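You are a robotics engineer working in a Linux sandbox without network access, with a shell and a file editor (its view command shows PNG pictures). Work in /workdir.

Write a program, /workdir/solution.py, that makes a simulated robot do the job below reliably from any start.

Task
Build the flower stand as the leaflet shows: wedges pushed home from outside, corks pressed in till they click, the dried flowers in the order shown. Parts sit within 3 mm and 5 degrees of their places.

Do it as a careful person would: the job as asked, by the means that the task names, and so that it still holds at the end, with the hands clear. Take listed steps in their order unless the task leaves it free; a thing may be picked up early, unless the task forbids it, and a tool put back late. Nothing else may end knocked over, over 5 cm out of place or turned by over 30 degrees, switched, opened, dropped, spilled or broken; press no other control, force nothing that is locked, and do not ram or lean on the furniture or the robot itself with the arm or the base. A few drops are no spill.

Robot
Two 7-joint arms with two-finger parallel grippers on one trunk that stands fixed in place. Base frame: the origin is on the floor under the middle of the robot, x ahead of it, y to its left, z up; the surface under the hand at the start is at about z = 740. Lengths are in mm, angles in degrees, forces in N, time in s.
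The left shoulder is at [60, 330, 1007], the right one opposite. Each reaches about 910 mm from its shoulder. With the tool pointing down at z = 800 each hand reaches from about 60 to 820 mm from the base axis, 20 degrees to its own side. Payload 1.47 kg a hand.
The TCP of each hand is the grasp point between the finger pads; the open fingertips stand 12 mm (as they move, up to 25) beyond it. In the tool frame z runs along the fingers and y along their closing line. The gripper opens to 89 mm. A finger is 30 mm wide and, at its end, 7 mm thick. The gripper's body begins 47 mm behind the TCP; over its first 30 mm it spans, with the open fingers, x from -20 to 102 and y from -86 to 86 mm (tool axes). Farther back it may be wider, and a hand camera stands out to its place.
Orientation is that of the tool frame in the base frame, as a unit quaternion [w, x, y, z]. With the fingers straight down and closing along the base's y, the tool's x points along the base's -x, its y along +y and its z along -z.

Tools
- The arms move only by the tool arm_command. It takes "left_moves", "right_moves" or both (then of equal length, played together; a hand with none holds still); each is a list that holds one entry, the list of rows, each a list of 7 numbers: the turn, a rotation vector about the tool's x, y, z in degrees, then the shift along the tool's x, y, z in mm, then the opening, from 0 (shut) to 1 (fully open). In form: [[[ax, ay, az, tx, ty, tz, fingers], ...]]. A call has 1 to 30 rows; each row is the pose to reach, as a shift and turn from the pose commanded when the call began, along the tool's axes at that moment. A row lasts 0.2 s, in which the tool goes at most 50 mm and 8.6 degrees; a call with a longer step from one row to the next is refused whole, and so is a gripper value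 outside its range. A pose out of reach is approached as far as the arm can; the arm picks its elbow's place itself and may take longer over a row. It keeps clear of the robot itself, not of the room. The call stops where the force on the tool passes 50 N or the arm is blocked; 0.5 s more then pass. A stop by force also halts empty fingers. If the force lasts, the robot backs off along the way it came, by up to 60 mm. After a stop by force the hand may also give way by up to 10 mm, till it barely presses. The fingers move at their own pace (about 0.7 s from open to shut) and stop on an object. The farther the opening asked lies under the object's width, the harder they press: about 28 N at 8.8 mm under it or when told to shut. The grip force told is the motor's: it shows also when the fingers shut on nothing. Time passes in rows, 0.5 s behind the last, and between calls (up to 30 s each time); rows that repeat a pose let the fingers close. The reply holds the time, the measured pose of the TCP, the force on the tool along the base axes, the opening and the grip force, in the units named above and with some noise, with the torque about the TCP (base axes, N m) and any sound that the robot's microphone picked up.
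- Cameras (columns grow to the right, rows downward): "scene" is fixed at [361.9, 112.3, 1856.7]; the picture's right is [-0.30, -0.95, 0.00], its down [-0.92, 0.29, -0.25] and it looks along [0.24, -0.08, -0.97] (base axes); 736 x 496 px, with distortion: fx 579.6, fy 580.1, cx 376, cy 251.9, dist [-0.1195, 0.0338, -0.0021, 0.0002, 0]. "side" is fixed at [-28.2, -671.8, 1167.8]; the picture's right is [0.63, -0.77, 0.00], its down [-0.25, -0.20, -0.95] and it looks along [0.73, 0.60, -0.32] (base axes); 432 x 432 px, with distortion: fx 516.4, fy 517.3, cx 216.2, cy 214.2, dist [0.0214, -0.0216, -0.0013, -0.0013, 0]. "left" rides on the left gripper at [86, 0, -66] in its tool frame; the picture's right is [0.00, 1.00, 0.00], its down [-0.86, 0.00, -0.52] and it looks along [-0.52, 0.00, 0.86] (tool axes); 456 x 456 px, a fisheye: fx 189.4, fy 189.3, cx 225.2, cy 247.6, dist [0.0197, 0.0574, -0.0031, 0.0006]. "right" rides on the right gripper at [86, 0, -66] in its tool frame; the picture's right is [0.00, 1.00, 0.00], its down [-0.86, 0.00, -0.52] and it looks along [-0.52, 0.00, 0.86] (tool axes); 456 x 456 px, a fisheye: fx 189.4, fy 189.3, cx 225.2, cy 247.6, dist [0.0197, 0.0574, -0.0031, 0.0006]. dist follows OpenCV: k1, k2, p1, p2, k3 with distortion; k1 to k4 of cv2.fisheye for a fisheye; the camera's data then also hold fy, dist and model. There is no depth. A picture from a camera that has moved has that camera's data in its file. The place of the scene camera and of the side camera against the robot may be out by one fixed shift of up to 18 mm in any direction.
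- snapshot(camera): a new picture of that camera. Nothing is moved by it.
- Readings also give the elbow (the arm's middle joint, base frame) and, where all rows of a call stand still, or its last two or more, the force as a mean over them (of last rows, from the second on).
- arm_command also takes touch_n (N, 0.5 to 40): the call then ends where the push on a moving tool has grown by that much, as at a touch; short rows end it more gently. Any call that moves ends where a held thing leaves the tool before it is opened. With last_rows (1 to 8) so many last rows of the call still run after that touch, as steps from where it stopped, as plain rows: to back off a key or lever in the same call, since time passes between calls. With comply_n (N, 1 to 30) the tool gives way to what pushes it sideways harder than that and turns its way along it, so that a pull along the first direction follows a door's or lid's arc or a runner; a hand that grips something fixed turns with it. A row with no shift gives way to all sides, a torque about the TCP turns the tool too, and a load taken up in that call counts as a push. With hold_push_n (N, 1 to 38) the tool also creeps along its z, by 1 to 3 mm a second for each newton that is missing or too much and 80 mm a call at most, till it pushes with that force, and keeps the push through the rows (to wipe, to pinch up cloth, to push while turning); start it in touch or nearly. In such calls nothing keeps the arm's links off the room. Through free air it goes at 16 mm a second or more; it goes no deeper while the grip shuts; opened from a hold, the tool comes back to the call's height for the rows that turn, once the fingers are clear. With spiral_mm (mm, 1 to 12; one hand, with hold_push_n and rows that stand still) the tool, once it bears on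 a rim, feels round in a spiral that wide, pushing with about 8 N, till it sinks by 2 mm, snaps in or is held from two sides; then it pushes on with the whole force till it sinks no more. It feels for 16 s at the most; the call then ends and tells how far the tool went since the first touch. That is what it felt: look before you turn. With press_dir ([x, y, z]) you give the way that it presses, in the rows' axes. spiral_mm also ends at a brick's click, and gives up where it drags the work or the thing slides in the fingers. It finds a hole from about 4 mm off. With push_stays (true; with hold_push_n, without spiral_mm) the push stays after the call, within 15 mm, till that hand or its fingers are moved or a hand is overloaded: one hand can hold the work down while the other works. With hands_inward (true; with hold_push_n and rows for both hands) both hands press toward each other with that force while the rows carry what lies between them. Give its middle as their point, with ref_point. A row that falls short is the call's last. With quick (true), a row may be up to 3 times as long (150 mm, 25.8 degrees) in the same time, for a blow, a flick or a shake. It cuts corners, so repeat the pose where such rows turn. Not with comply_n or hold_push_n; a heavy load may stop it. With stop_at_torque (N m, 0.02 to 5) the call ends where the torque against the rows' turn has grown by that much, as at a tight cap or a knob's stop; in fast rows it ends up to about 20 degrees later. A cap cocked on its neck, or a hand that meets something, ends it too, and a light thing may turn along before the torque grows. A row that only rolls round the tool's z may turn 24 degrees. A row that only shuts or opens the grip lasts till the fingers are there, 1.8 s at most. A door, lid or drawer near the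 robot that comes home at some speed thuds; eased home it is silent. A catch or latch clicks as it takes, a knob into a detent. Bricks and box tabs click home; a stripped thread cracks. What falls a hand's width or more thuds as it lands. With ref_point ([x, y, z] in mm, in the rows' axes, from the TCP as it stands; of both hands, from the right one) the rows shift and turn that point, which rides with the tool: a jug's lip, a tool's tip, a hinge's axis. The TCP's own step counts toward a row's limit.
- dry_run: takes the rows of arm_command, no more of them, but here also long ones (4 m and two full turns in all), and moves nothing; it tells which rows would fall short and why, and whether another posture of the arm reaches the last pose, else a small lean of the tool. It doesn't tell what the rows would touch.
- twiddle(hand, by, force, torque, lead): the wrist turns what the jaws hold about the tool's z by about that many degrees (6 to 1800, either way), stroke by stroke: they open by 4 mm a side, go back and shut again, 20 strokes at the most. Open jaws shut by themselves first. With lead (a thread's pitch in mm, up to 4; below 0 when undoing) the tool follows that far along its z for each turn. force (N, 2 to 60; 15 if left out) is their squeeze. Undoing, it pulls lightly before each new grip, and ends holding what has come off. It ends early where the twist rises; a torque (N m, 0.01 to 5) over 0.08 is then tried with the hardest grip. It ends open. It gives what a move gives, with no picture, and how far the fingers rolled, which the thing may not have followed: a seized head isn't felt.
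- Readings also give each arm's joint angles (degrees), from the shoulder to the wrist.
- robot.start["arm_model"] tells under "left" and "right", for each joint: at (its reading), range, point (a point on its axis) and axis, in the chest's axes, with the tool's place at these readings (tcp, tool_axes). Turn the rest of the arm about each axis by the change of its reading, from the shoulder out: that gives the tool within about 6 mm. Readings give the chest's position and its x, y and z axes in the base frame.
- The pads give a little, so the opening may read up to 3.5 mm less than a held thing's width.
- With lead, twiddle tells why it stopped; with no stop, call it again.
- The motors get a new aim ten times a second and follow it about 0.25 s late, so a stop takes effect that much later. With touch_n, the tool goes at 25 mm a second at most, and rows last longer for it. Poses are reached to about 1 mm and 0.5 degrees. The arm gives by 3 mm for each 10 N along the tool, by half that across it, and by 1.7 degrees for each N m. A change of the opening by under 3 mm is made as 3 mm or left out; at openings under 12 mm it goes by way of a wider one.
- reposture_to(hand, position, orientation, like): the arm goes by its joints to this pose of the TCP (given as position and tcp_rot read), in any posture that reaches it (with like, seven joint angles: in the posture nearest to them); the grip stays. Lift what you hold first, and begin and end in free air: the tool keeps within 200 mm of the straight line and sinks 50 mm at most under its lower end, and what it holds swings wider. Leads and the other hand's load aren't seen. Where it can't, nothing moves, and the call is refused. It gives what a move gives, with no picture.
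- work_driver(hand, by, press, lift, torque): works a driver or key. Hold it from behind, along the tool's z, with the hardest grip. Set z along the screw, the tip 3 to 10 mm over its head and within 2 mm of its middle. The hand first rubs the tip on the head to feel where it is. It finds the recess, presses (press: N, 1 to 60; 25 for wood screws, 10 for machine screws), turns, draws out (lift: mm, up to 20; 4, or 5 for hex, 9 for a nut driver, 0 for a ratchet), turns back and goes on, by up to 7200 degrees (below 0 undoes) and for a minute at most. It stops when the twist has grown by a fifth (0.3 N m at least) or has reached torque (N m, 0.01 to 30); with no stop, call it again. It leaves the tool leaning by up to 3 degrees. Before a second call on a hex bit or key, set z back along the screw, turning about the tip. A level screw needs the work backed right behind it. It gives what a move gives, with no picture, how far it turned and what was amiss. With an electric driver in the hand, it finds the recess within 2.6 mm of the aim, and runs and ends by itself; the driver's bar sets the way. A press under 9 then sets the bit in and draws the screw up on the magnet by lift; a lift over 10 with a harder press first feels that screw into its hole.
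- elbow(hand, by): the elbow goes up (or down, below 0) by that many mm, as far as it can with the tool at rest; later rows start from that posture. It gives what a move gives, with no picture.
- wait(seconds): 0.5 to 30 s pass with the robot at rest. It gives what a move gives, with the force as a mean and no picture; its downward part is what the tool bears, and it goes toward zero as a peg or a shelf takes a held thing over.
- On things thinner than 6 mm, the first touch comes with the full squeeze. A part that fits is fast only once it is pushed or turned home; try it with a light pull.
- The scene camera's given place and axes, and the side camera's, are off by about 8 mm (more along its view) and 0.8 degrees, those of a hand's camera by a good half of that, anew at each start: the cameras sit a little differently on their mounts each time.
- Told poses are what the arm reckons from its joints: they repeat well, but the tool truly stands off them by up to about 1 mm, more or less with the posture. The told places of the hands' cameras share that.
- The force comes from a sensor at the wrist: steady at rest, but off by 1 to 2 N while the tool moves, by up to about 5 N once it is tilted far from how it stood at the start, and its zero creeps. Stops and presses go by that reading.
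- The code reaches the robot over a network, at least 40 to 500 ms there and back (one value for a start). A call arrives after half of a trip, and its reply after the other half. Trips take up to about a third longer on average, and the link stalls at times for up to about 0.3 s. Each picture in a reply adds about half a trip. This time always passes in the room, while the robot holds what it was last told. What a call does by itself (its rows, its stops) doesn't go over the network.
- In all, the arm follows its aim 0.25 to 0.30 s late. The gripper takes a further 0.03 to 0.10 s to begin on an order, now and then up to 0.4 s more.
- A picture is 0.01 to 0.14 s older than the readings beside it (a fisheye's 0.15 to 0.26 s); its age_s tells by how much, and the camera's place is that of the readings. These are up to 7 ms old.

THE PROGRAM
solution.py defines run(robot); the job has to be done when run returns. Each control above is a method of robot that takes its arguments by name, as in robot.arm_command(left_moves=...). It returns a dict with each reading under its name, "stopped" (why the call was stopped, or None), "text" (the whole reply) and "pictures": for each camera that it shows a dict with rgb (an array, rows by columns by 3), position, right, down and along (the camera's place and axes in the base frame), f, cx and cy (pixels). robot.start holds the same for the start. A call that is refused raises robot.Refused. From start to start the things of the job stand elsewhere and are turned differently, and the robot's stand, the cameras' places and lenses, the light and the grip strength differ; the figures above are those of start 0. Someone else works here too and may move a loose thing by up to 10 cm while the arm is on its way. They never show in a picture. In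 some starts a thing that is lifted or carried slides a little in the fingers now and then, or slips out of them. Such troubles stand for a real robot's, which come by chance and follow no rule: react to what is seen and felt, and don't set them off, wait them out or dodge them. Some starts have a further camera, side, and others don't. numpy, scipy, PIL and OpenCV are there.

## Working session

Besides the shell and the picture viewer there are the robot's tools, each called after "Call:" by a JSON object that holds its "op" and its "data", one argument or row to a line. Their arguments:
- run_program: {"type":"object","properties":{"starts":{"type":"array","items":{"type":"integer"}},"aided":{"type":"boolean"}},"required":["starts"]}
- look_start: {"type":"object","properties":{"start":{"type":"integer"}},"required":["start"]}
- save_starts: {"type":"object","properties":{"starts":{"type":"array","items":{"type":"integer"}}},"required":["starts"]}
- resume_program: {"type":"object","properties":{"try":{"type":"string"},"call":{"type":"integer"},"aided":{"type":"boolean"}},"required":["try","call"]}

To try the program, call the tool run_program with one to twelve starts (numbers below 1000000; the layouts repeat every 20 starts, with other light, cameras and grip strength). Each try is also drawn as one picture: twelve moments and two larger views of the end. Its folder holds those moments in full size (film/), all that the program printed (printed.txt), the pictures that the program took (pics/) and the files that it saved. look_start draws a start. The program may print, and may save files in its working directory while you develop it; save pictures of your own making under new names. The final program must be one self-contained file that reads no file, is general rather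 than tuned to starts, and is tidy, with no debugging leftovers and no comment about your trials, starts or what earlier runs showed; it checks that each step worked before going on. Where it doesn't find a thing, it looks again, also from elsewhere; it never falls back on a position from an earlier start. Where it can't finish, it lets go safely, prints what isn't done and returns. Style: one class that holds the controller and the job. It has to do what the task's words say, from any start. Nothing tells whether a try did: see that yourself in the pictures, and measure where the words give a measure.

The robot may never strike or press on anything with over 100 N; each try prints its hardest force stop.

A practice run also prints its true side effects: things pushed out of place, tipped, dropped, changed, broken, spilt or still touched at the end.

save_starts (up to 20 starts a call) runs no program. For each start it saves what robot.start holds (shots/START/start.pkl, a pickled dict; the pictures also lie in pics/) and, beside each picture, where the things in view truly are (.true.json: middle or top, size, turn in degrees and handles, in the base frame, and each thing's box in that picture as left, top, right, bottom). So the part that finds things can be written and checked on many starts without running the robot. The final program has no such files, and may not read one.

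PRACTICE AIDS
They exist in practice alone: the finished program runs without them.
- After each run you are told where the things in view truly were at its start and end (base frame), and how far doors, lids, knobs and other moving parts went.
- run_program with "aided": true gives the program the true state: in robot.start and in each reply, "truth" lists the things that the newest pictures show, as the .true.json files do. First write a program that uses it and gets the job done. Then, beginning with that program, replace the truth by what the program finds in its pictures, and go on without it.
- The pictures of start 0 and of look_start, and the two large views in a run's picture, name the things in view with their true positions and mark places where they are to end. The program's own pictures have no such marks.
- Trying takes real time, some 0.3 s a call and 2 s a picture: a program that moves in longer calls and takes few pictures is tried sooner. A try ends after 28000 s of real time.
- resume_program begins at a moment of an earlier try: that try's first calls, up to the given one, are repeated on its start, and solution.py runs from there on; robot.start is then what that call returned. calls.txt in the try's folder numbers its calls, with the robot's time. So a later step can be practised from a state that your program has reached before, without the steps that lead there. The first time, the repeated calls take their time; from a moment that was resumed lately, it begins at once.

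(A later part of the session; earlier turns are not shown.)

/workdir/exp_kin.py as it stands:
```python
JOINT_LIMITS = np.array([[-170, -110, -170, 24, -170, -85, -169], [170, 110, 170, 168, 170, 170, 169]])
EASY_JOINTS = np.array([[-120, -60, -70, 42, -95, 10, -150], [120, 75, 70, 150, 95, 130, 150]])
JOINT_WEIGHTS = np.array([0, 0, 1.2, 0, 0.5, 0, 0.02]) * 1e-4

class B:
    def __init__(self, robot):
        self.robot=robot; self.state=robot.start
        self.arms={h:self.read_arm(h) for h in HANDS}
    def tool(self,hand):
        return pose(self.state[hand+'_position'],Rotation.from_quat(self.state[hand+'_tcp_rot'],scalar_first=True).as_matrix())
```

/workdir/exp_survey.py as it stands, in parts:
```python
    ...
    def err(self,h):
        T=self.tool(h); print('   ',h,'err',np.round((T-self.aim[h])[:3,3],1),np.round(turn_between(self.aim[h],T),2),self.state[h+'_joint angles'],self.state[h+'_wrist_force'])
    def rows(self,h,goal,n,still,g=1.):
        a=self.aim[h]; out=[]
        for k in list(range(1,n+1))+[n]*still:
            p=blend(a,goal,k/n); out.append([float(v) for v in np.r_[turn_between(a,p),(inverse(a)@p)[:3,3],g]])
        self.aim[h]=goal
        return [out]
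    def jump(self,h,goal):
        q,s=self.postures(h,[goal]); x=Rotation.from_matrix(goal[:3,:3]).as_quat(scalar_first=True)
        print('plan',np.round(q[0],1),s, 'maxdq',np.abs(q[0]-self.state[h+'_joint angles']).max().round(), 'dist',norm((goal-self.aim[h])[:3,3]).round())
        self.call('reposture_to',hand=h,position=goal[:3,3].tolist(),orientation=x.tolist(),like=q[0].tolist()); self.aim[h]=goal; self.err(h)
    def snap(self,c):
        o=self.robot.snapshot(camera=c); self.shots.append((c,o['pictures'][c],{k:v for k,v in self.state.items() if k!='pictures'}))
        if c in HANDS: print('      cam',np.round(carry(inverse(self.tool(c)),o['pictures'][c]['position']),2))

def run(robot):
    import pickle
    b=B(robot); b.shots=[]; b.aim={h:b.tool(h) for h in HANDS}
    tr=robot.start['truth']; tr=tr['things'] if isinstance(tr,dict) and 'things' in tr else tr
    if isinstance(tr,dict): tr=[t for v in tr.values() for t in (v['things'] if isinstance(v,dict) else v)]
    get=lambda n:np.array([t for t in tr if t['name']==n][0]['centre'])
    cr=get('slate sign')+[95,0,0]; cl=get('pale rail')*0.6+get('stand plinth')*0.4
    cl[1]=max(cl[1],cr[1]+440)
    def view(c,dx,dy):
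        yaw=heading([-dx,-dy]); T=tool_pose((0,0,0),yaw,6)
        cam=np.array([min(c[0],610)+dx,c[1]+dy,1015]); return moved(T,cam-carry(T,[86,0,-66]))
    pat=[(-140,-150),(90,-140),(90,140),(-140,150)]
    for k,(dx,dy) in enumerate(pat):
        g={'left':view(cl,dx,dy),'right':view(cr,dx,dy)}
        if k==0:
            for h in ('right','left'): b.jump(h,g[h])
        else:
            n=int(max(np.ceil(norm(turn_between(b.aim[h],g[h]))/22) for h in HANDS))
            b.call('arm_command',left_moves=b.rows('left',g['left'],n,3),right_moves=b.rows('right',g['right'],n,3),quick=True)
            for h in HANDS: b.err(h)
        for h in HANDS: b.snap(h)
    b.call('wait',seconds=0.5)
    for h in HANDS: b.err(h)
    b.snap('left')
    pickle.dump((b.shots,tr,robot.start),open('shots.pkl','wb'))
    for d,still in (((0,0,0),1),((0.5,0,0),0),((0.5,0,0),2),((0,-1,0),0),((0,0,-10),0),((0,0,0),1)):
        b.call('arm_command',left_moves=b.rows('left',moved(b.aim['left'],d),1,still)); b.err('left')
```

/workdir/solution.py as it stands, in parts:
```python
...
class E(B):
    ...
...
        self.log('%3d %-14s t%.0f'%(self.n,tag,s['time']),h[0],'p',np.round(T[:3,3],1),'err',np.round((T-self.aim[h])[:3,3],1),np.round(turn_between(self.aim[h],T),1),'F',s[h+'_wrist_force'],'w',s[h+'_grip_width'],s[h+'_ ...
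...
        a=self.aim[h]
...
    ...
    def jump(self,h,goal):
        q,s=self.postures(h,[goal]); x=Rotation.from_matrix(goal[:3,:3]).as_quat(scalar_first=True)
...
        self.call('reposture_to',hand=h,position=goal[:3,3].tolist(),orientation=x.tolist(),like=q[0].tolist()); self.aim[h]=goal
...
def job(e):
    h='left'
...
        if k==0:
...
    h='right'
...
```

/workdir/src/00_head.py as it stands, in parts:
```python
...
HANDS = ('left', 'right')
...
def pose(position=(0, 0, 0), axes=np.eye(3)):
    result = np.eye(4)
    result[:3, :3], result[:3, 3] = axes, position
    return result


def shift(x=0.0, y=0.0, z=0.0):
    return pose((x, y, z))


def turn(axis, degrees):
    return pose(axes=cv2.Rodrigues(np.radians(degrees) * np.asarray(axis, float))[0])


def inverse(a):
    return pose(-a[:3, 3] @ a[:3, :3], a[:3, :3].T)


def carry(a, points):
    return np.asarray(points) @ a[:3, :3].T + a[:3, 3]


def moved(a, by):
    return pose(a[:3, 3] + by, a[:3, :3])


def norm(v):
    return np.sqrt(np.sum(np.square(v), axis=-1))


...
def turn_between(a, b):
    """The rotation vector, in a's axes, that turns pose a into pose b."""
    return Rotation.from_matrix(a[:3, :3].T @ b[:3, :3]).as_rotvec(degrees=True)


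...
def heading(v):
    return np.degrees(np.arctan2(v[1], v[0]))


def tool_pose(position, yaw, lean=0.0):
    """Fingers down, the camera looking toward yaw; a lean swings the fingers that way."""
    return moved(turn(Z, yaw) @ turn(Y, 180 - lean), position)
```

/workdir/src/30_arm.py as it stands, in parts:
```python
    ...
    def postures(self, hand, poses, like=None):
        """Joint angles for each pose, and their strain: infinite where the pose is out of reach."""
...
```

View /workdir/tmp/a.png

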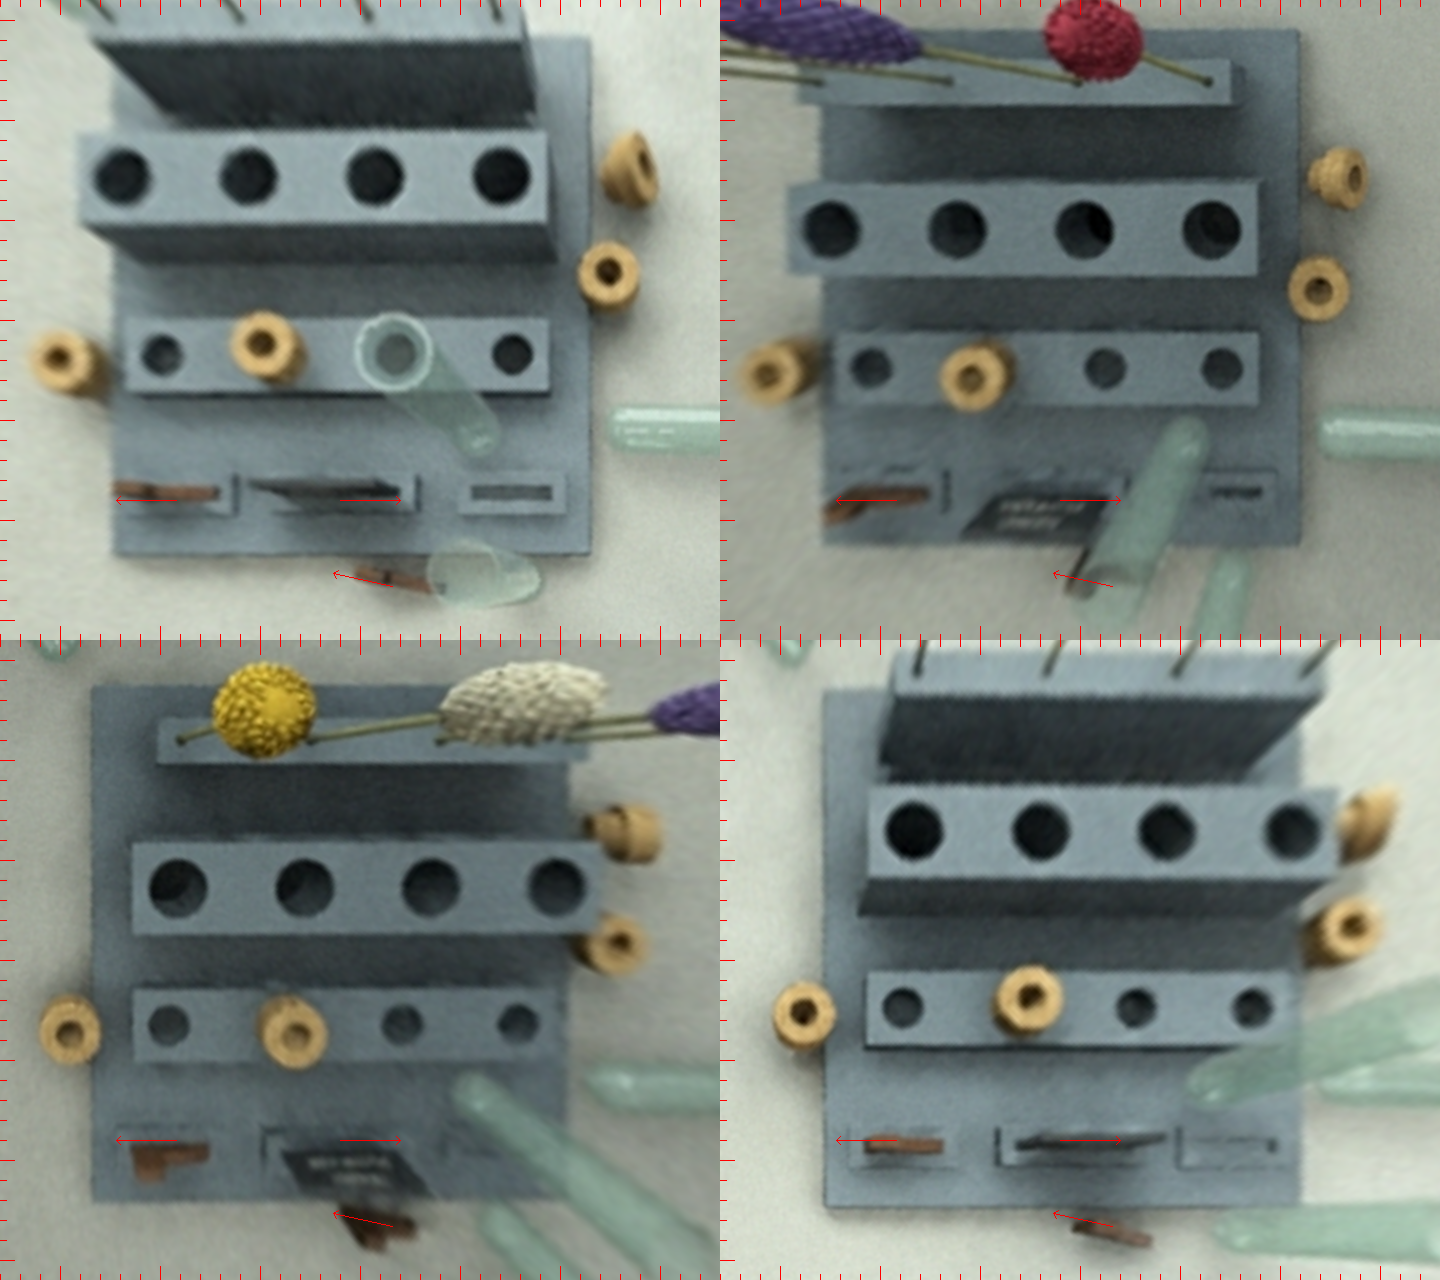

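```bash
cd /workdir; cat > exp_phys.py <<'E'

import json
class E(B):
    def __init__(self, robot):
        B.__init__(self, robot); self.aim={h:self.tool(h) for h in HANDS}; self.open={h:1. for h in HANDS}; self.f=open('log.txt','w'); self.shots=[]; self.n=0
    def log(self,*a): print(*a,file=self.f,flush=True)
    def call(self,name,**kw):
        self.n+=1
        self.state=getattr(self.robot,name)(**kw); return self.state
    def rep(self,h,tag):
        s=self.state; T=self.tool(h)
        self.log('%3d %-14s t%.0f'%(self.n,tag,s['time']),h[0],'p',np.round(T[:3,3],1),'err',np.round((T-self.aim[h])[:3,3],1),np.round(turn_between(self.aim[h],T),1),'F',s[h+'_wrist_force'],'w',s[h+'_grip_width'],s[h+'_finger_force'],s['stopped'] or '',{k:v for k,v in s.items() if k not in self.known})
    def go(self,h,goal,tag='',g=None,n=None,still=1,**kw):
        a=self.aim[h]
        if g is not None: self.open[h]=g
        n=n or int(max(1,np.ceil(norm(turn_between(a,goal))/8),np.ceil(norm((goal-a)[:3,3])/40)))
        self.call('arm_command',**{h+'_moves':self.rows(h,goal,n,still,self.open[h])},**kw)
        if tag: self.rep(h,tag)
        if self.state['stopped'] or 'hold_push_n' in kw: 
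            self.log('      TEXT',self.state['text'][:330].replace('\n',' / '))
            self.aim[h]=self.tool(h)
    def by(self,h,d,tag='',**kw): self.go(h,moved(self.aim[h],d),tag,**kw)
    def grip(self,h,w,tag='grip'): self.go(h,self.aim[h],tag,g=w/89,still=0)
    def jump(self,h,goal):
        q,s=self.postures(h,[goal]); x=Rotation.from_matrix(goal[:3,:3]).as_quat(scalar_first=True)
        if not np.isfinite(s[0]): self.log('unreachable',goal[:3,3])
        self.call('reposture_to',hand=h,position=goal[:3,3].tolist(),orientation=x.tolist(),like=q[0].tolist()); self.aim[h]=goal
    def over(self,h,goal,z=960):
        if self.aim[h][2,3]<z-5: self.by(h,[0,0,z-self.aim[h][2,3]])
        self.jump(h,moved(goal,[0,0,max(0,z-goal[2,3])]))
    def look(self,*cams):
        out=[]
        for c in cams:
            self.n+=1; o=self.robot.snapshot(camera=c); self.shots.append((c,o['pictures'][c],{k:v for k,v in self.state.items() if k!='pictures'},o.get('truth'))); out+=flat(o.get('truth'))
        for t in out: self.truth.setdefault(t['name'],[])
        for n in set(t['name'] for t in out):
            for t in out:
                if t['name']==n:
                    self.truth[n]=[o for o in self.truth[n] if norm(np.subtract(o['centre'],t['centre']))>8]+[t]
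        return out
    def show(self,name,*cams):
        seen=set()
        for t in self.look(*cams):
            if t['name']==name and str(t['centre']) not in seen:
                seen.add(str(t['centre'])); self.log('      truth',name,t['centre'],t['yaw'],t['tilt'],'rel',np.round(carry(inverse(self.P()),t['centre']),1))
    def P(self):
        t=self.truth['stand plinth'][-1]; return pose([*t['centre'][:2],0])@turn(Z,t['yaw'])
    def T(self,name,near=None):
        c=self.truth[name]; t=c[-1] if near is None else min(c,key=lambda t:norm(np.subtract(t['centre'][:2],near)))
        return pose(t['centre'])@turn(Z,t['yaw'])
    def best(self,h,goals):
        s=self.postures(h,goals)[1]; return int(np.argmin(s))
    def pair(self,h,picks,places):
        s=self.postures(h,picks)[1][:,None]+self.postures(h,places)[1][None]; i,j=np.unravel_index(np.argmin(s),s.shape); return picks[i],places[j]
def flat(tr):
    tr=tr['things'] if isinstance(tr,dict) and 'things' in tr else tr
    if isinstance(tr,dict): tr=[t for v in tr.values() for t in (v['things'] if isinstance(v,dict) else v)]
    return tr or []
def tip(w): return 12+55*np.sqrt(1-((w/2-8.98)/55)**2)-42.04
def down(T,x,y,ztip,yaw,w,lean=0):
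    p=carry(T,[x,y,0]); return tool_pose([p[0],p[1],ztip],heading(T[:2,0])+yaw,lean)@shift(z=-tip(w))
def run(robot):
    import pickle,traceback
    e=E(robot); e.known=set(robot.start)|{'stopped','text','truth'}; e.truth={}
    for t in flat(robot.start['truth']):
        e.truth.setdefault(t['name'],[])
        if not any(o['centre']==t['centre'] for o in e.truth[t['name']]): e.truth[t['name']].append(t)
    try: job(e)
    except Exception: e.log(traceback.format_exc())
    pickle.dump(e.shots,open('shots.pkl','wb'))
def seat(e,h,goal,tag,above=8,push=10):
    e.go(h,moved(goal,[0,0,above]),tag+' hover'); e.go(h,moved(goal,[0,0,-4]),tag+' touch',touch_n=4,n=8)
    if e.tool(h)[2,3]-goal[2,3]>4:
        e.go(h,e.aim[h],tag+' spiral',hold_push_n=push,spiral_mm=5,still=1)
    for f in (8,16,26): e.go(h,e.aim[h],tag+' push%d'%f,hold_push_n=f,still=5)
    e.log('      goal',np.round(goal[:3,3],1))
def job(e):
    h='left'
    e.jump('right',tool_pose([380,-330,1080],180-40))
    for k,near in enumerate([(601,281),(739,157)]):
        e.look('scene'); S=e.T('stepped post',near); P=e.P(); zb=S[2,3]-54
        pick,place=e.pair(h,[down(S,0,0,zb+80,a,16) for a in (90,-90)],[down(P,104*(1-2*k),18,746+80,a,16) for a in (90,-90)])
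        e.grip(h,40); e.over(h,pick); e.go(h,pick,'post at'); e.grip(h,0); e.over(h,place,1000); e.show('stepped post',h)
        seat(e,h,place,'post',above=22)
        e.show('stepped post',h,'scene')
        e.by(h,[0,0,4],'pull4',n=2,still=3); e.by(h,[0,0,3],'pull7',n=2,still=3); e.show('stand plinth',h); e.show('stepped post',h); e.by(h,[0,0,-7],'back',n=2,still=3,touch_n=15)
        if k==0:
            a=e.aim[h]; goal=moved(pose(a[:3,3])@turn(Z,38)@pose(axes=a[:3,:3]),[-5,30,0])
            e.go(h,goal,'drag',n=12,still=3); e.show('stand plinth',h,'scene')
        e.grip(h,40); e.by(h,[0,0,100]); e.show('stepped post',h)
    for name,z in (('dark rail',782),('pale rail',820)):
        e.look('scene',h); S=e.T(name); P=e.P()
        pick,place=e.pair(h,[down(S,0,0,757.5,a,48) for a in (0,180)],[down(P,0,18,z+1.5,a,48) for a in (0,180)])
        e.grip(h,64); e.over(h,pick); e.go(h,pick,'rail at'); e.grip(h,0); e.over(h,place,980); e.show(name,h)
        e.go(h,moved(place,[0,0,860-z]),'hover'); e.go(h,moved(place,[0,0,-3]),'touch',touch_n=4,n=16)
        for _ in range(2):
            if e.tool(h)[2,3]-place[2,3]>4:
                e.go(h,e.aim[h],'spiral',hold_push_n=10,spiral_mm=4,still=1)
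        for f in (8,16,26): e.go(h,e.aim[h],'push%d'%f,hold_push_n=f,still=5)
        e.show(name,h); e.by(h,[0,0,4],'pull4',n=2,still=3); e.by(h,[0,0,3],'pull7',n=2,still=3); e.show(name,h); e.by(h,[0,0,-7],'back',n=2,still=3,touch_n=15)
        e.grip(h,64); e.by(h,[0,0,100]); e.show(name,h)
    e.over(h,tool_pose([380,330,1080],180+40),1080)
    h='right'
    for k,near in enumerate([(500,-188),(457,-296)]):
        e.look('scene'); S=e.T('wedge',near); P=e.P(); zb=S[2,3]-10; s=1-2*k
        W=P@shift(s*107,18,0)@turn(Z,180*k); opts=[(down(S,23,0,zb+9.5,a,6),down(W,23,0,830+9.5,a,6)) for a in (0,180)]
        pick,place=min(opts,key=lambda o:e.postures(h,o)[1].sum()); out=W[:3,0]
        e.grip(h,22); e.over(h,pick); e.go(h,pick,'wedge at'); e.grip(h,0); e.over(h,moved(place,out*30),980); e.show('wedge',h)
        e.go(h,moved(place,out*30+Z*1),'wedge hover'); e.show('wedge',h)
        for _ in range(3): e.by(h,-out*10,'wedge in',touch_n=3,n=3,still=2)
        e.show('wedge',h); e.show('stand plinth',h)
        e.grip(h,22); e.by(h,[0,0,40]); e.show('wedge',h)
        pin=min([down(W,9,0,842,a,32) for a in (90,-90)],key=lambda o:e.postures(h,[o])[1][0])
        e.grip(h,60); e.over(h,pin,930); e.go(h,pin,'pinch at')
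        for w in (42,36,30,0): e.grip(h,w,'pinch%d'%w)
        e.show('wedge',h); e.grip(h,50); e.by(h,[0,0,80]); e.show('wedge',h); e.show('stand plinth',h)
    for k,near in enumerate([(529,-336),(458,-356)]):
        e.look('scene'); S=e.T('glass tube',near); P=e.P(); S=pose(S[:3,3]); zb=S[2,3]-46
        pick,place=e.pair(h,[down(S,0,0,zb+72,a,25) for a in (90,-90)],[down(P,-66+44*k,18,762+72,a,25) for a in (0,180)])
        e.grip(h,42); e.over(h,pick); e.go(h,pick,'tube at'); e.grip(h,0); e.over(h,place,1020); e.show('glass tube',h)
        e.go(h,moved(place,[0,0,75]),'hover'); e.go(h,moved(place,[0,0,-3]),'touch',touch_n=4,n=16)
        for f in (8,16): e.go(h,e.aim[h],'push%d'%f,hold_push_n=f,still=5)
        e.by(h,[0,0,5],'pull5',n=2,still=3); e.by(h,[0,0,-5],'back',n=2,still=3,touch_n=15)
        e.grip(h,42); e.by(h,[0,0,100]); e.show('glass tube',h)
    for k,(x,y,zt) in enumerate([(565,-242,763),(565,-143,751)]):
        e.look('scene'); P=e.P(); S=pose([x,y,0])
        pick,place=e.pair(h,[down(S,0,0,zt,a,30) for a in (90,-90)],[down(P,-66+44*k,18,855,a,30) for a in (0,180)])
        e.grip(h,46); e.over(h,pick); e.go(h,moved(pick,[0,0,60])); e.look(h); e.go(h,pick,'cork at',touch_n=5); e.look(h); e.grip(h,0); e.over(h,place,960); e.look(h)
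        e.go(h,moved(place,[0,0,20]),'hover'); e.look(h); e.go(h,moved(place,[0,0,-3]),'touch',touch_n=4,n=8); e.look(h)
        e.grip(h,46); e.by(h,[0,0,40]); e.look(h); e.grip(h,0); e.go(h,moved(place,[0,0,4]),'touch top',touch_n=4,n=10)
        for f in (8,16,24,31,38): e.go(h,e.aim[h],'push%d'%f,hold_push_n=f,still=6)
        e.by(h,[0,0,60]); e.grip(h,46); e.look(h)
    for k,name in enumerate(['billy button stem','bunny tail stem']):
        e.look('scene'); P=e.P(); S=e.T(name); S=pose(S[:3,3])
        pick=down(S,0,0,835,0,3,55)@shift(z=9)
        places=[down(P,-66+44*k,18,849,a,3,55)@shift(z=9) for a in (90,-90)]; place=places[e.best(h,places)]
        e.grip(h,30); e.over(h,pick@shift(z=-50),1000); e.go(h,pick@shift(z=-50)); e.look(h); e.go(h,pick,'stem at',touch_n=3); e.grip(h,0 if k else 1.5); e.look(h)
        e.over(h,place,1020); e.show(name,h); e.go(h,moved(place,[0,0,112]),'hover'); e.show(name,h); e.go(h,moved(place,[0,0,40]),'down',touch_n=2,n=10); e.show(name,h)
        e.grip(h,30); e.go(h,e.aim[h]@shift(z=-60)); e.show(name,h)
    e.look('scene'); P=e.P(); S=e.T('slate sign')
    pick=down(S,0,0,766,90,56,25); place=down(P,0,-38,772,90,56,25)
    e.grip(h,72); e.over(h,pick,1020); e.go(h,pick,'sign at'); e.grip(h,0); e.over(h,place,1020); e.show('slate sign',h)
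    e.go(h,moved(place,[0,0,15]),'hover'); e.go(h,moved(place,[0,0,-6]),'touch',touch_n=4,n=8)
    pd=(-e.aim[h][2,:3]).tolist()
    e.go(h,e.aim[h],'spiral',hold_push_n=10,spiral_mm=3,press_dir=pd,still=1); e.show('slate sign',h)
    e.by(h,[0,0,5],'pull5',n=2,still=3); e.by(h,[0,0,-5],'back',n=2,still=3,touch_n=15)
    e.grip(h,72); e.go(h,e.aim[h]@shift(z=-120)); e.show('slate sign',h)
E
cat src/00_head.py > solution.py; sed -n '1,/def call/p' exp_kin.py | head -n -1 >> solution.py; python3 - <<'E'
import re
s=open('/workdir/exp_survey.py').read()
rows=s[s.index('    def rows'):s.index('    def jump')]
open('/workdir/solution.py','a').write(rows+open('/workdir/src/30_arm.py').read()+open('/workdir/exp_phys.py').read())
E
python3 -c "import solution" && grep -n "^class\|^def " solution.py | tr '\n' ' '
```

```text
Traceback (most recent call last):
  File "<string>", line 1, in <module>
    import solution
  File "/workdir/solution.py", line 78
    def rows(self,h,goal,n,still,g=1.):
    ^^^
IndentationError: expected an indented block after function definition on line 77
```

```bash
cd /workdir; cat > mkphys.py <<'E'
import sys
s=open('exp_survey.py').read(); k=open('exp_kin.py').read()
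rows=s[s.index('    def rows'):s.index('    def jump')]
k=k[:k.index('    def call')] if '    def call' in k else k
open('solution.py','w').write(open('src/00_head.py').read()+k+rows+open('src/30_arm.py').read()+open(sys.argv[1]).read())
E
python3 mkphys.py exp_phys.py; python3 -c "import solution" && grep -n "^class\|^def " solution.py | tr '\n' ' '
```

```text
18:def pose(position=(0, 0, 0), axes=np.eye(3)): 24:def shift(x=0.0, y=0.0, z=0.0): 28:def turn(axis, degrees): 32:def inverse(a): 36:def carry(a, points): 40:def moved(a, by): 44:def norm(v): 48:def unit(v): 52:def turn_between(a, b): 57:def blend(a, b, share): 61:def heading(v): 65:def tool_pose(position, yaw, lean=0.0): 73:class B: 153:class E(B): 205:def flat(tr): 209:def tip(w): return 12+55*np.sqrt(1-((w/2-8.98)/55)**2)-42.04 210:def down(T,x,y,ztip,yaw,w,lean=0): 212:def run(robot): 221:def seat(e,h,goal,tag,above=8,push=10): 227:def job(e): 
```

```bash
cd /workdir; python3 - <<'E'
s=open('exp_phys.py').read()
s=s.replace("[down(P,104*(1-2*k),18,746+80,a,16) for a in (90,-90)]","[down(P,104*(1-2*k),18,746+80,a,16) for a in (-90,)]")
s=s.replace("goal=moved(pose(a[:3,3])@turn(Z,38)@pose(axes=a[:3,:3]),[-5,30,0])","goal=pose([530,-50,a[2,3]])@turn(Z,96)@pose(axes=a[:3,:3])").replace("'drag',n=12","'drag',n=20")
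s=s.replace("down(S,0,0,835,0,3,55)","down(S,0,0,835,180,3,-55)").replace("down(P,-66+44*k,18,849,a,3,55)","down(P,-66+44*k,18,849,a,3,-55)")
s=s.replace("pick=down(S,0,0,766,90,56,25); place=down(P,0,-38,772,90,56,25)","pick=down(S,0,0,771,-90,56,-45)@shift(z=5); place=down(P,0,-38,777,-90,56,-45)@shift(z=5)")
open('exp_phys.py','w').write(s)
E
python3 mkphys.py exp_phys.py; python3 -c "import solution"
```

```text
(no output)
```

Call:
{"op": "run_program", "data": {
  "starts": [0,20,40],
  "aided": true
}}

```text
start 0: the program ran to its end; ended at 49 s after 32 calls; force stops 0; side effects: none; picture: runs/006_start0/film.png
truly, at the start (base frame, mm): stand plinth middle [575.0, 46.0, 751.0], turned 174.0 degrees; slate sign middle [500.0, -270.0, 763.0], turned -90.0 degrees; stepped post middle [601.0, 281.0, 802.0], turned -136.0 degrees; stepped post middle [739.0, 157.0, 794.0], turned -156.0 degrees; dark rail middle [669.0, 417.0, 761.0], turned -19.0 degrees; pale rail middle [641.0, 337.0, 761.0], turned -19.0 degrees; wedge middle [500.0, -188.0, 758.0], turned 90.0 degrees; wedge middle [457.0, -296.0, 750.0], turned 78.0 degrees; glass tube middle [779.0, -112.0, 752.0], turned 127.0 degrees; glass tube middle [458.0, -356.0, 786.0], turned 140.0 degrees; glass tube middle [529.0, -336.0, 794.0], turned 39.0 degrees; glass tube middle [530.0, -444.0, 753.0], turned 178.0 degrees; lavender stem middle [702.0, -296.0, 830.0], turned -90.0 degrees; billy button stem middle [701.0, -184.0, 819.0], turned -90.0 degrees; globe amaranth stem middle [701.0, -352.0, 820.0], turned -90.0 degrees; bunny tail stem middle [702.0, -240.0, 826.0], turned -90.0 degrees
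truly, at the end (base frame, mm): stand plinth middle [514.0, 54.0, 751.0], turned -93.0 degrees; slate sign middle [500.0, -270.0, 763.0], turned -90.0 degrees; stepped post middle [526.0, -51.0, 800.0], turned -91.0 degrees; stepped post middle [739.0, 157.0, 794.0], turned -156.0 degrees; dark rail middle [669.0, 417.0, 761.0], turned -19.0 degrees; pale rail middle [641.0, 337.0, 761.0], turned -19.0 degrees; wedge middle [500.0, -188.0, 758.0], turned 90.0 degrees; wedge middle [457.0, -296.0, 750.0], turned 78.0 degrees; glass tube middle [779.0, -112.0, 752.0], turned 127.0 degrees; glass tube middle [458.0, -356.0, 786.0], turned 140.0 degrees; glass tube middle [529.0, -336.0, 794.0], turned 39.0 degrees; glass tube middle [530.0, -444.0, 753.0], turned 178.0 degrees; lavender stem middle [702.0, -296.0, 830.0], turned -90.0 degrees; billy button stem middle [701.0, -184.0, 819.0], turned -90.0 degrees; globe amaranth stem middle [701.0, -352.0, 820.0], turned -90.0 degrees; bunny tail stem middle [702.0, -240.0, 826.0], turned -90.0 degrees

start 20: the program ran to its end; ended at 50 s after 32 calls; force stops 0; side effects: none; picture: runs/006_start20/film.png
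truly, at the start (base frame, mm): stand plinth middle [575.0, 46.0, 751.0], turned 174.0 degrees; slate sign middle [500.0, -270.0, 763.0], turned -90.0 degrees; stepped post middle [601.0, 281.0, 802.0], turned -136.0 degrees; stepped post middle [739.0, 156.0, 794.0], turned -156.0 degrees; dark rail middle [669.0, 417.0, 761.0], turned -19.0 degrees; pale rail middle [641.0, 337.0, 761.0], turned -19.0 degrees; wedge middle [500.0, -188.0, 758.0], turned 90.0 degrees; wedge middle [457.0, -297.0, 750.0], turned 78.0 degrees; glass tube middle [779.0, -112.0, 752.0], turned 127.0 degrees; glass tube middle [458.0, -356.0, 786.0], turned 140.0 degrees; glass tube middle [529.0, -336.0, 794.0], turned 39.0 degrees; glass tube middle [530.0, -444.0, 753.0], turned 178.0 degrees; lavender stem middle [701.0, -297.0, 830.0], turned -90.0 degrees; billy button stem middle [701.0, -185.0, 819.0], turned -90.0 degrees; globe amaranth stem middle [701.0, -353.0, 820.0], turned -90.0 degrees; bunny tail stem middle [701.0, -241.0, 826.0], turned -90.0 degrees
truly, at the end (base frame, mm): stand plinth middle [515.0, 55.0, 751.0], turned -93.0 degrees; slate sign middle [500.0, -270.0, 763.0], turned -90.0 degrees; stepped post middle [529.0, -50.0, 800.0], turned -91.0 degrees; stepped post middle [739.0, 156.0, 794.0], turned -156.0 degrees; dark rail middle [669.0, 417.0, 761.0], turned -19.0 degrees; pale rail middle [641.0, 337.0, 761.0], turned -19.0 degrees; wedge middle [500.0, -188.0, 758.0], turned 90.0 degrees; wedge middle [457.0, -297.0, 750.0], turned 78.0 degrees; glass tube middle [779.0, -112.0, 752.0], turned 127.0 degrees; glass tube middle [458.0, -356.0, 786.0], turned 140.0 degrees; glass tube middle [529.0, -336.0, 794.0], turned 39.0 degrees; glass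 tube middle [530.0, -444.0, 753.0], turned 178.0 degrees; lavender stem middle [701.0, -297.0, 830.0], turned -90.0 degrees; billy button stem middle [701.0, -185.0, 819.0], turned -90.0 degrees; globe amaranth stem middle [701.0, -353.0, 820.0], turned -90.0 degrees; bunny tail stem middle [701.0, -241.0, 826.0], turned -90.0 degrees

start 40: the program ran to its end; ended at 64 s after 32 calls; force stops 0; side effects: none; picture: runs/006_start40/film.png
truly, at the start (base frame, mm): stand plinth middle [575.0, 46.0, 751.0], turned 174.0 degrees; slate sign middle [500.0, -270.0, 763.0], turned -90.0 degrees; stepped post middle [601.0, 281.0, 802.0], turned -136.0 degrees; stepped post middle [739.0, 157.0, 794.0], turned -156.0 degrees; dark rail middle [669.0, 417.0, 761.0], turned -19.0 degrees; pale rail middle [641.0, 337.0, 761.0], turned -19.0 degrees; wedge middle [500.0, -188.0, 758.0], turned 90.0 degrees; wedge middle [457.0, -296.0, 750.0], turned 78.0 degrees; glass tube middle [779.0, -112.0, 752.0], turned 127.0 degrees; glass tube middle [458.0, -356.0, 786.0], turned 140.0 degrees; glass tube middle [529.0, -336.0, 794.0], turned 39.0 degrees; glass tube middle [530.0, -444.0, 753.0], turned 178.0 degrees; lavender stem middle [702.0, -296.0, 830.0], turned -90.0 degrees; billy button stem middle [701.0, -184.0, 819.0], turned -90.0 degrees; globe amaranth stem middle [701.0, -352.0, 820.0], turned -90.0 degrees; bunny tail stem middle [702.0, -240.0, 826.0], turned -90.0 degrees
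truly, at the end (base frame, mm): stand plinth middle [521.0, 57.0, 751.0], turned -94.0 degrees; slate sign middle [500.0, -270.0, 763.0], turned -90.0 degrees; stepped post middle [533.0, -48.0, 800.0], turned -92.0 degrees; stepped post middle [739.0, 157.0, 794.0], turned -156.0 degrees; dark rail middle [669.0, 417.0, 761.0], turned -19.0 degrees; pale rail middle [641.0, 337.0, 761.0], turned -19.0 degrees; wedge middle [500.0, -188.0, 758.0], turned 90.0 degrees; wedge middle [457.0, -296.0, 750.0], turned 78.0 degrees; glass tube middle [779.0, -112.0, 752.0], turned 127.0 degrees; glass tube middle [458.0, -356.0, 786.0], turned 140.0 degrees; glass tube middle [529.0, -336.0, 794.0], turned 39.0 degrees; glass tube middle [530.0, -444.0, 753.0], turned 178.0 degrees; lavender stem middle [702.0, -296.0, 830.0], turned -90.0 degrees; billy button stem middle [701.0, -184.0, 819.0], turned -90.0 degrees; globe amaranth stem middle [701.0, -352.0, 820.0], turned -90.0 degrees; bunny tail stem middle [702.0, -240.0, 826.0], turned -90.0 degrees
```

```bash
cd /workdir; cat runs/006_start0/log.txt | cut -c1-420; sed -n 4,22p runs/006_start40/log.txt | grep -v TEXT | cut -c1-250
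```

```text
  3 grip           t6 l p [ 364.9  142.  1133. ] err [0. 0. 0.] [ 0.   0.  -0.1] F [0.1, 0.2, -0.2] w 39.9 0.0  {'left_mean force': [0.02, -0.01, -0.09], 'right_mean force': [-0.06, 0.16, 0.32], "left joints allow a turn about the tool's z of": [40.0, -360.0]}
  5 post at        t10 l p [600.8 280.7 852.9] err [-0.2 -0.3 -0.1] [-0.1 -0.2  0.2] F [0.0, 0.0, -0.1] w 39.9 0.1  {"left joints allow a turn about the tool's z of": [170.0, -250.0]}
  6 grip           t11 l p [600.8 280.7 853.1] err [-0.2 -0.3  0.1] [-0.  -0.1  0.2] F [0.0, 0.0, 0.0] w 16.0 27.9  {'left_mean force': [-0.08, 0.0, 0.03], 'right_mean force': [-0.22, 0.27, -0.06], "left joints allow a turn about the tool's z of": [170.0, -250.0]}
      truth stepped post [471.0, 39.0, 949.0] 174.0 0 rel [102.7  17.8 949. ]
      truth stepped post [739.0, 157.0, 794.0] -156.0 0 rel [-151.5 -127.5  794. ]
 10 post hover     t18 l p [469.4  38.1 873.9] err [-0.3 -0.9  0.9] [ 0.   0.2 -0.1] F [0.2, -0.1, -0.5] w 16.0 28.4  {"left joints allow a turn about the tool's z of": [120.0, -240.0]}
 11 post touch     t20 l p [469.8  37.9 867.2] err [ 0.1 -1.1 20.2] [ 0.   0.2 -0.1] F [0.2, 0.1, 0.2] w 16.0 28.0 stopped in row 4 (left hand): the force on the tool changed by as much as was asked; the commanded pose now lies on the row's line, as far along as the tool got {"left joints allow a turn about the tool's z of": [120.0, -240.0], 'stopped in row 4 (left hand)': "the force on the tool changed by as much as
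      TEXT time: 19.6 / left_position: [469.8, 37.9, 867.2] / left_tcp_rot: [-0.001, -0.67, 0.743, -0.001] / left_wrist_force: [0.2, 0.1, 0.2] / left_wrist_torque: [0.02, -0.01, 0.0] / left_grip_width: 16.0 / left_finger_force: 28.0 / left_joint angles: [32.3, 13.1, 3.3, 118.0, -0.8, 48.8, -59.9] / left_elbow: [157.9, 265.0, 1279.9] / right_position: [380.0
 12 post spiral    t27 l p [466.   37.6 850.6] err [ -3.8  -0.3 -16.6] [-0.2  0.6 -0. ] F [0.1, 0.1, 0.0] w 16.0 28.0 stopped in row 2 (left hand): it sank and bears again, or is held from two sides; the commanded pose is now the measured one {'left_mean force': [-0.78, 0.9, 6.55], 'right_mean force': [0.02, -0.11, 0.37], "left joints allow a turn about the tool's z of": [120.0, -270.0], 'the left tool went since the
      TEXT time: 27.0 / left_position: [466.0, 37.6, 850.6] / left_tcp_rot: [-0.006, -0.67, 0.743, -0.003] / left_wrist_force: [0.1, 0.1, 0.0] / left_mean force: [-0.78, 0.9, 6.55] / left_wrist_torque: [0.01, 0.04, 0.0] / left_grip_width: 16.0 / left_finger_force: 28.0 / left_joint angles: [31.8, 14.2, 3.9, 119.6, -0.3, 46.1, -60.1] / left_elbow: [163.0, 26
 13 post push8     t29 l p [466.4  37.6 850.6] err [0.4 0.  0. ] [-0.2 -0.1 -0.1] F [-3.0, 2.5, 7.9] w 16.0 27.3  {'left_mean force': [-2.58, 2.39, 7.3], 'right_mean force': [-0.08, 0.11, 0.2], "left joints allow a turn about the tool's z of": [120.0, -270.0]}
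      TEXT time: 28.9 / left_position: [466.4, 37.6, 850.6] / left_tcp_rot: [-0.007, -0.67, 0.742, -0.001] / left_wrist_force: [-3.0, 2.5, 7.9] / left_mean force: [-2.58, 2.39, 7.3] / left_wrist_torque: [0.06, 0.23, 0.0] / left_grip_width: 16.0 / left_finger_force: 27.3 / left_joint angles: [31.7, 14.4, 3.9, 119.4, -0.2, 46.3, -60.2] / left_elbow: [163.0, 2
 14 post push16    t31 l p [467.   37.5 850.5] err [ 0.6 -0.1 -0.1] [ 0.2  0.2 -0.2] F [-4.1, 5.1, 14.7] w 16.0 27.6  {'left_mean force': [-4.54, 4.49, 14.49], 'right_mean force': [-0.09, 0.12, 0.19], "left joints allow a turn about the tool's z of": [120.0, -270.0]}
      TEXT time: 30.7 / left_position: [467.0, 37.5, 850.5] / left_tcp_rot: [-0.007, -0.671, 0.741, -0.003] / left_wrist_force: [-4.1, 5.1, 14.7] / left_mean force: [-4.54, 4.49, 14.49] / left_wrist_torque: [0.13, 0.33, 0.05] / left_grip_width: 16.0 / left_finger_force: 27.6 / left_joint angles: [31.6, 14.5, 3.9, 119.3, -0.2, 46.2, -60.1] / left_elbow: [164
 15 post push26    t33 l p [467.8  37.1 849.2] err [ 0.8 -0.4 -1.3] [0. 0. 0.] F [-6.7, 7.6, 25.0] w 16.4 28.2  {'left_mean force': [-6.6, 7.4, 23.65], 'right_mean force': [-0.08, 0.1, 0.19], "left joints allow a turn about the tool's z of": [120.0, -270.0]}
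      TEXT time: 32.6 / left_position: [467.8, 37.1, 849.2] / left_tcp_rot: [-0.007, -0.671, 0.741, -0.003] / left_wrist_force: [-6.7, 7.6, 25.0] / left_mean force: [-6.6, 7.4, 23.65] / left_wrist_torque: [0.13, 0.5, 0.02] / left_grip_width: 16.4 / left_finger_force: 28.2 / left_joint angles: [31.5, 14.7, 4.0, 119.1, -0.1, 46.0, -60.2] / left_elbow: [165.0,
      goal [469.7  39.  851. ]
      truth stepped post [467.0, 38.0, 800.0] 174.0 2 rel [102.6  18.8 800. ]
      truth stepped post [739.0, 157.0, 794.0] -156.0 0 rel [-155.5 -128.   794. ]
 18 pull4          t35 l p [467.3  37.2 849.1] err [-0.5  0.1 -4.1] [0.1 0.1 0.2] F [-4.5, 4.6, 17.3] w 16.0 28.0  {'left_mean force': [-4.54, 4.64, 17.59], 'right_mean force': [-0.07, 0.1, 0.19], "left joints allow a turn about the tool's z of": [120.0, -270.0]}
 19 pull7          t36 l p [467.4  37.1 849.1] err [-0.4  0.  -7.1] [0. 0. 0.] F [-3.9, 3.6, 13.4] w 16.0 27.4  {'left_mean force': [-3.6, 3.49, 12.67], 'right_mean force': [-0.08, 0.07, 0.21], "left joints allow a turn about the tool's z of": [120.0, -270.0]}
      truth stand plinth [571.0, 46.0, 751.0] 174.0 0 rel [  0.   0. 751.]
      truth stepped post [467.0, 38.0, 800.0] 174.0 1 rel [102.6  18.8 800. ]
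      truth stepped post [739.0, 157.0, 794.0] -156.0 0 rel [-155.5 -128.   794. ]
 22 back           t38 l p [467.7  37.1 849.1] err [-0.1  0.  -0.1] [0.1 0.1 0. ] F [-6.5, 6.7, 24.6] w 16.4 28.1  {'left_mean force': [-6.52, 6.67, 24.39], 'right_mean force': [-0.08, 0.05, 0.22], "left joints allow a turn about the tool's z of": [120.0, -270.0]}
 23 drag           t44 l p [528.4 -50.8 842.5] err [-1.6 -0.8 -6.7] [0.2 0.1 0.7] F [-2.2, 2.4, 10.5] w 16.4 28.3  {'left_mean force': [-2.57, 2.67, 10.72], 'right_mean force': [-0.21, 0.03, 0.5], "left joints allow a turn about the tool's z of": [240.0, -160.0]}
      truth stand plinth [514.0, 54.0, 751.0] -93.0 0 rel [  0.  -0. 751.]
 26 grip           t45 l p [528.3 -50.8 842.3] err [-1.7 -0.8 -6.9] [0.2 0.1 0.9] F [0.3, 0.0, 0.0] w 40.3 0.1  {'left_mean force': [0.16, 0.06, 0.24], 'right_mean force': [-0.23, 0.02, 0.47], "left joints allow a turn about the tool's z of": [240.0, -160.0]}
      truth stepped post [526.0, -51.0, 800.0] -91.0 0 rel [104.2  17.5 800. ]
      truth stepped post [739.0, 157.0, 794.0] -156.0 0 rel [-114.6  219.3  794. ]
 30 grip           t48 l p [527.1 -50.  935.1] err [ -2.9   0.  -14.1] [0.2 0.1 0.4] F [0.0, -0.1, 0.0] w 40.3 0.0  {'left_mean force': [0.08, -0.08, -0.03], 'right_mean force': [-0.24, 0.02, 0.34], "left joints allow a turn about the tool's z of": [230.0, -150.0]}
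unreachable [739. 157. 960.]
Traceback (most recent call last):
  File "solution.py", line 218, in run
    try: job(e)
         ~~~^^^
  File "solution.py", line 233, in job
    e.grip(h,40); e.over(h,pick); e.go(h,pick,'post at'); e.grip(h,0); e.over(h,place,1000); e.show('stepped post',h)
                  ~~~~~~^^^^^^^^
  File "solution.py", line 180, in over
    self.jump(h,moved(goal,[0,0,max(0,z-goal[2,3])]))
    ~~~~~~~~~^^^^^^^^^^^^^^^^^^^^^^^^^^^^^^^^^^^^^^^^
  File "solution.py", line 177, in jump
    self.call('reposture_to',hand=h,position=goal[:3,3].tolist(),orientation=x.tolist(),like=q[0].tolist()); self.aim[h]=goal
    ~~~~~~~~~^^^^^^^^^^^^^^^^^^^^^^^^^^^^^^^^^^^^^^^^^^^^^^^^^^^^^^^^^^^^^^^^^^^^^^^^^^^^^^^^^^^^^^^^^^^^^^
  File "solution.py", line 159, in call
    self.state=getattr(self.robot,name)(**kw); return self.state
               ~~~~~~~~~~~~~~~~~~~~~~~~^^^^^^
Refused: it found no way there; nothing moved

      truth stepped post [470.0, 40.0, 949.0] 174.0 1 rel [103.8  16.9 949. ]
      truth stepped post [739.0, 157.0, 794.0] -156.0 0 rel [-151.5 -127.5  794. ]
 10 post hover     t19 l p [470.2  39.5 873. ] err [0.5 0.5 0. ] [-0.1 -0.1  0. ] F [0.1, 0.1, -0.3] w 16.0 28.0  {"left joints allow a turn about the tool's z of": [120.0, -240.0]}
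 11 post touch     t20 l p [469.8  38.8 867. ] err [ 0.1 -0.2 20. ] [-0.1 -0.1  0. ] F [-0.4, 0.1, 0.9] w 16.0 28.1 stopped in row 4 (left hand): the force on the tool changed by as much as was asked; the commanded pose now lies on the row's line, as
 12 post spiral    t39 l p [473.   44.1 849.5] err [  3.2   5.3 -17.5] [-0.4  0.1  0.3] F [-5.0, 1.0, 9.6] w 16.0 27.8  {'left_mean force': [-0.96, 0.13, 7.25], 'right_mean force': [-0.25, 0.03, -0.15], "left joints allow a turn about the tool's z of
 13 post push8     t41 l p [473.2  44.  849.5] err [ 0.2 -0.1  0. ] [0. 0. 0.] F [-4.2, 0.6, 7.3] w 16.0 28.0  {'left_mean force': [-4.35, 0.91, 7.74], 'right_mean force': [-0.22, 0.03, -0.07], "left joints allow a turn about the tool's z of": [120.0
 14 post push16    t43 l p [473.8  44.1 849.3] err [ 0.6  0.1 -0.2] [-0.1  0.1  0. ] F [-6.9, 4.2, 16.2] w 16.4 27.6  {'left_mean force': [-6.58, 3.13, 14.78], 'right_mean force': [-0.21, 0.04, -0.07], "left joints allow a turn about the tool's z of"
 15 post push26    t45 l p [474.7  43.7 849.2] err [ 0.9 -0.4 -0.1] [-0.1  0.1  0. ] F [-9.0, 6.0, 25.5] w 16.8 27.9  {'left_mean force': [-8.94, 5.53, 23.98], 'right_mean force': [-0.2, 0.05, -0.05], "left joints allow a turn about the tool's z of":
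      goal [469.7  39.  851. ]
      truth stepped post [473.0, 44.0, 800.0] 173.0 2 rel [102.6  17.6 800. ]
      truth stepped post [739.0, 157.0, 794.0] -156.0 0 rel [-147.6 -126.9  794. ]
 18 pull4          t47 l p [474.4  43.6 849.2] err [-0.3 -0.1 -4. ] [0. 0. 0.] F [-7.3, 4.6, 19.0] w 16.4 27.7  {'left_mean force': [-7.19, 4.44, 18.97], 'right_mean force': [-0.22, 0.05, -0.06], "left joints allow a turn about the tool's z of": [120
 19 pull7          t49 l p [474.3  43.5 849.1] err [-0.4 -0.2 -7.1] [ 0.2 -0.   0. ] F [-5.9, 1.4, 13.1] w 16.4 28.4  {'left_mean force': [-6.04, 2.09, 13.75], 'right_mean force': [-0.22, 0.03, -0.08], "left joints allow a turn about the tool's z of"
      truth stand plinth [577.0, 49.0, 751.0] 173.0 0 rel [  0.   0. 751.]
```

```bash
cd /workdir; ls -l --time-style=full-iso runs/006_start40 runs/006_start40/pics runs/006_start40/film | grep -v json | awk '{print $7,$9}' | cut -c1-8,19- | tr '\n' ' '; echo; cat runs/006_start40/calls.txt | cut -c1-90 | head -40; grep -o "stopped in row 2.*" runs/006_start0/log.txt | head -1 | cut -c300-900; grep -c -i "sound\|click" runs/006_start*/log.txt; uptime
```

```text
    00:00:00 calls.txt 16:00:32 film 00:00:00 film.png 15:59:18 log.txt 15:59:06 pics 15:51:31 printed.txt 15:59:18 shots.pkl 15:51:30 solution.py       00:00:00 00_0s.png 00:00:00 01_5s.png 00:00:00 02_11s.png 00:00:00 03_16s.png 00:00:00 04_39s.png 00:00:00 05_45s.png 00:00:00 06_45s.png 00:00:00 07_51s.png 00:00:00 08_56s.png 00:00:00 09_57s.png 00:00:00 10_61s.png 00:00:00 11_64s.png       00:00:00 000_left.png 00:00:00 000_right.png 00:00:00 000_scene.png 00:00:00 000_side.png 00:00:00 002_scene.png 00:00:00 011_left.png 00:00:00 020_left.png 00:00:00 021_scene.png 00:00:00 024_left.png 00:00:00 025_left.png 00:00:00 030_left.png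 00:00:00 031_scene.png 00:00:00 034_left.png 00:00:00 035_scene.png 
1 4.4 s reposture_to
2 4.6 s snapshot
3 6.1 s arm_command
4 9.1 s reposture_to
5 10.6 s arm_command
6 12.0 s arm_command
7 13.8 s arm_command
8 16.1 s reposture_to
9 16.3 s snapshot
10 18.9 s arm_command
11 20.5 s arm_command
12 38.8 s arm_command
13 40.7 s arm_command
14 42.6 s arm_command
15 44.6 s arm_command
16 44.8 s snapshot
17 45.1 s snapshot
18 46.9 s arm_command
19 48.7 s arm_command
20 48.9 s snapshot
21 49.2 s snapshot
22 51.0 s arm_command
23 56.4 s arm_command
24 56.6 s snapshot
25 56.9 s snapshot
26 58.6 s arm_command
27 60.3 s arm_command
28 60.5 s snapshot
29 60.8 s snapshot
30 61.9 s arm_command
31 63.8 s arm_command
the first touch': [-4.4, -0.5, -16.7], 'stopped in row 2 (left hand)': 'it sank and bears again, or is held from two sides; the commanded pose is now the measured one'}
runs/006_start0/log.txt:0
runs/006_start20/log.txt:0
runs/006_start40/log.txt:0
 16:03:47 up  1:08,  0 users,  load average: 0.02, 0.04, 0.00
```

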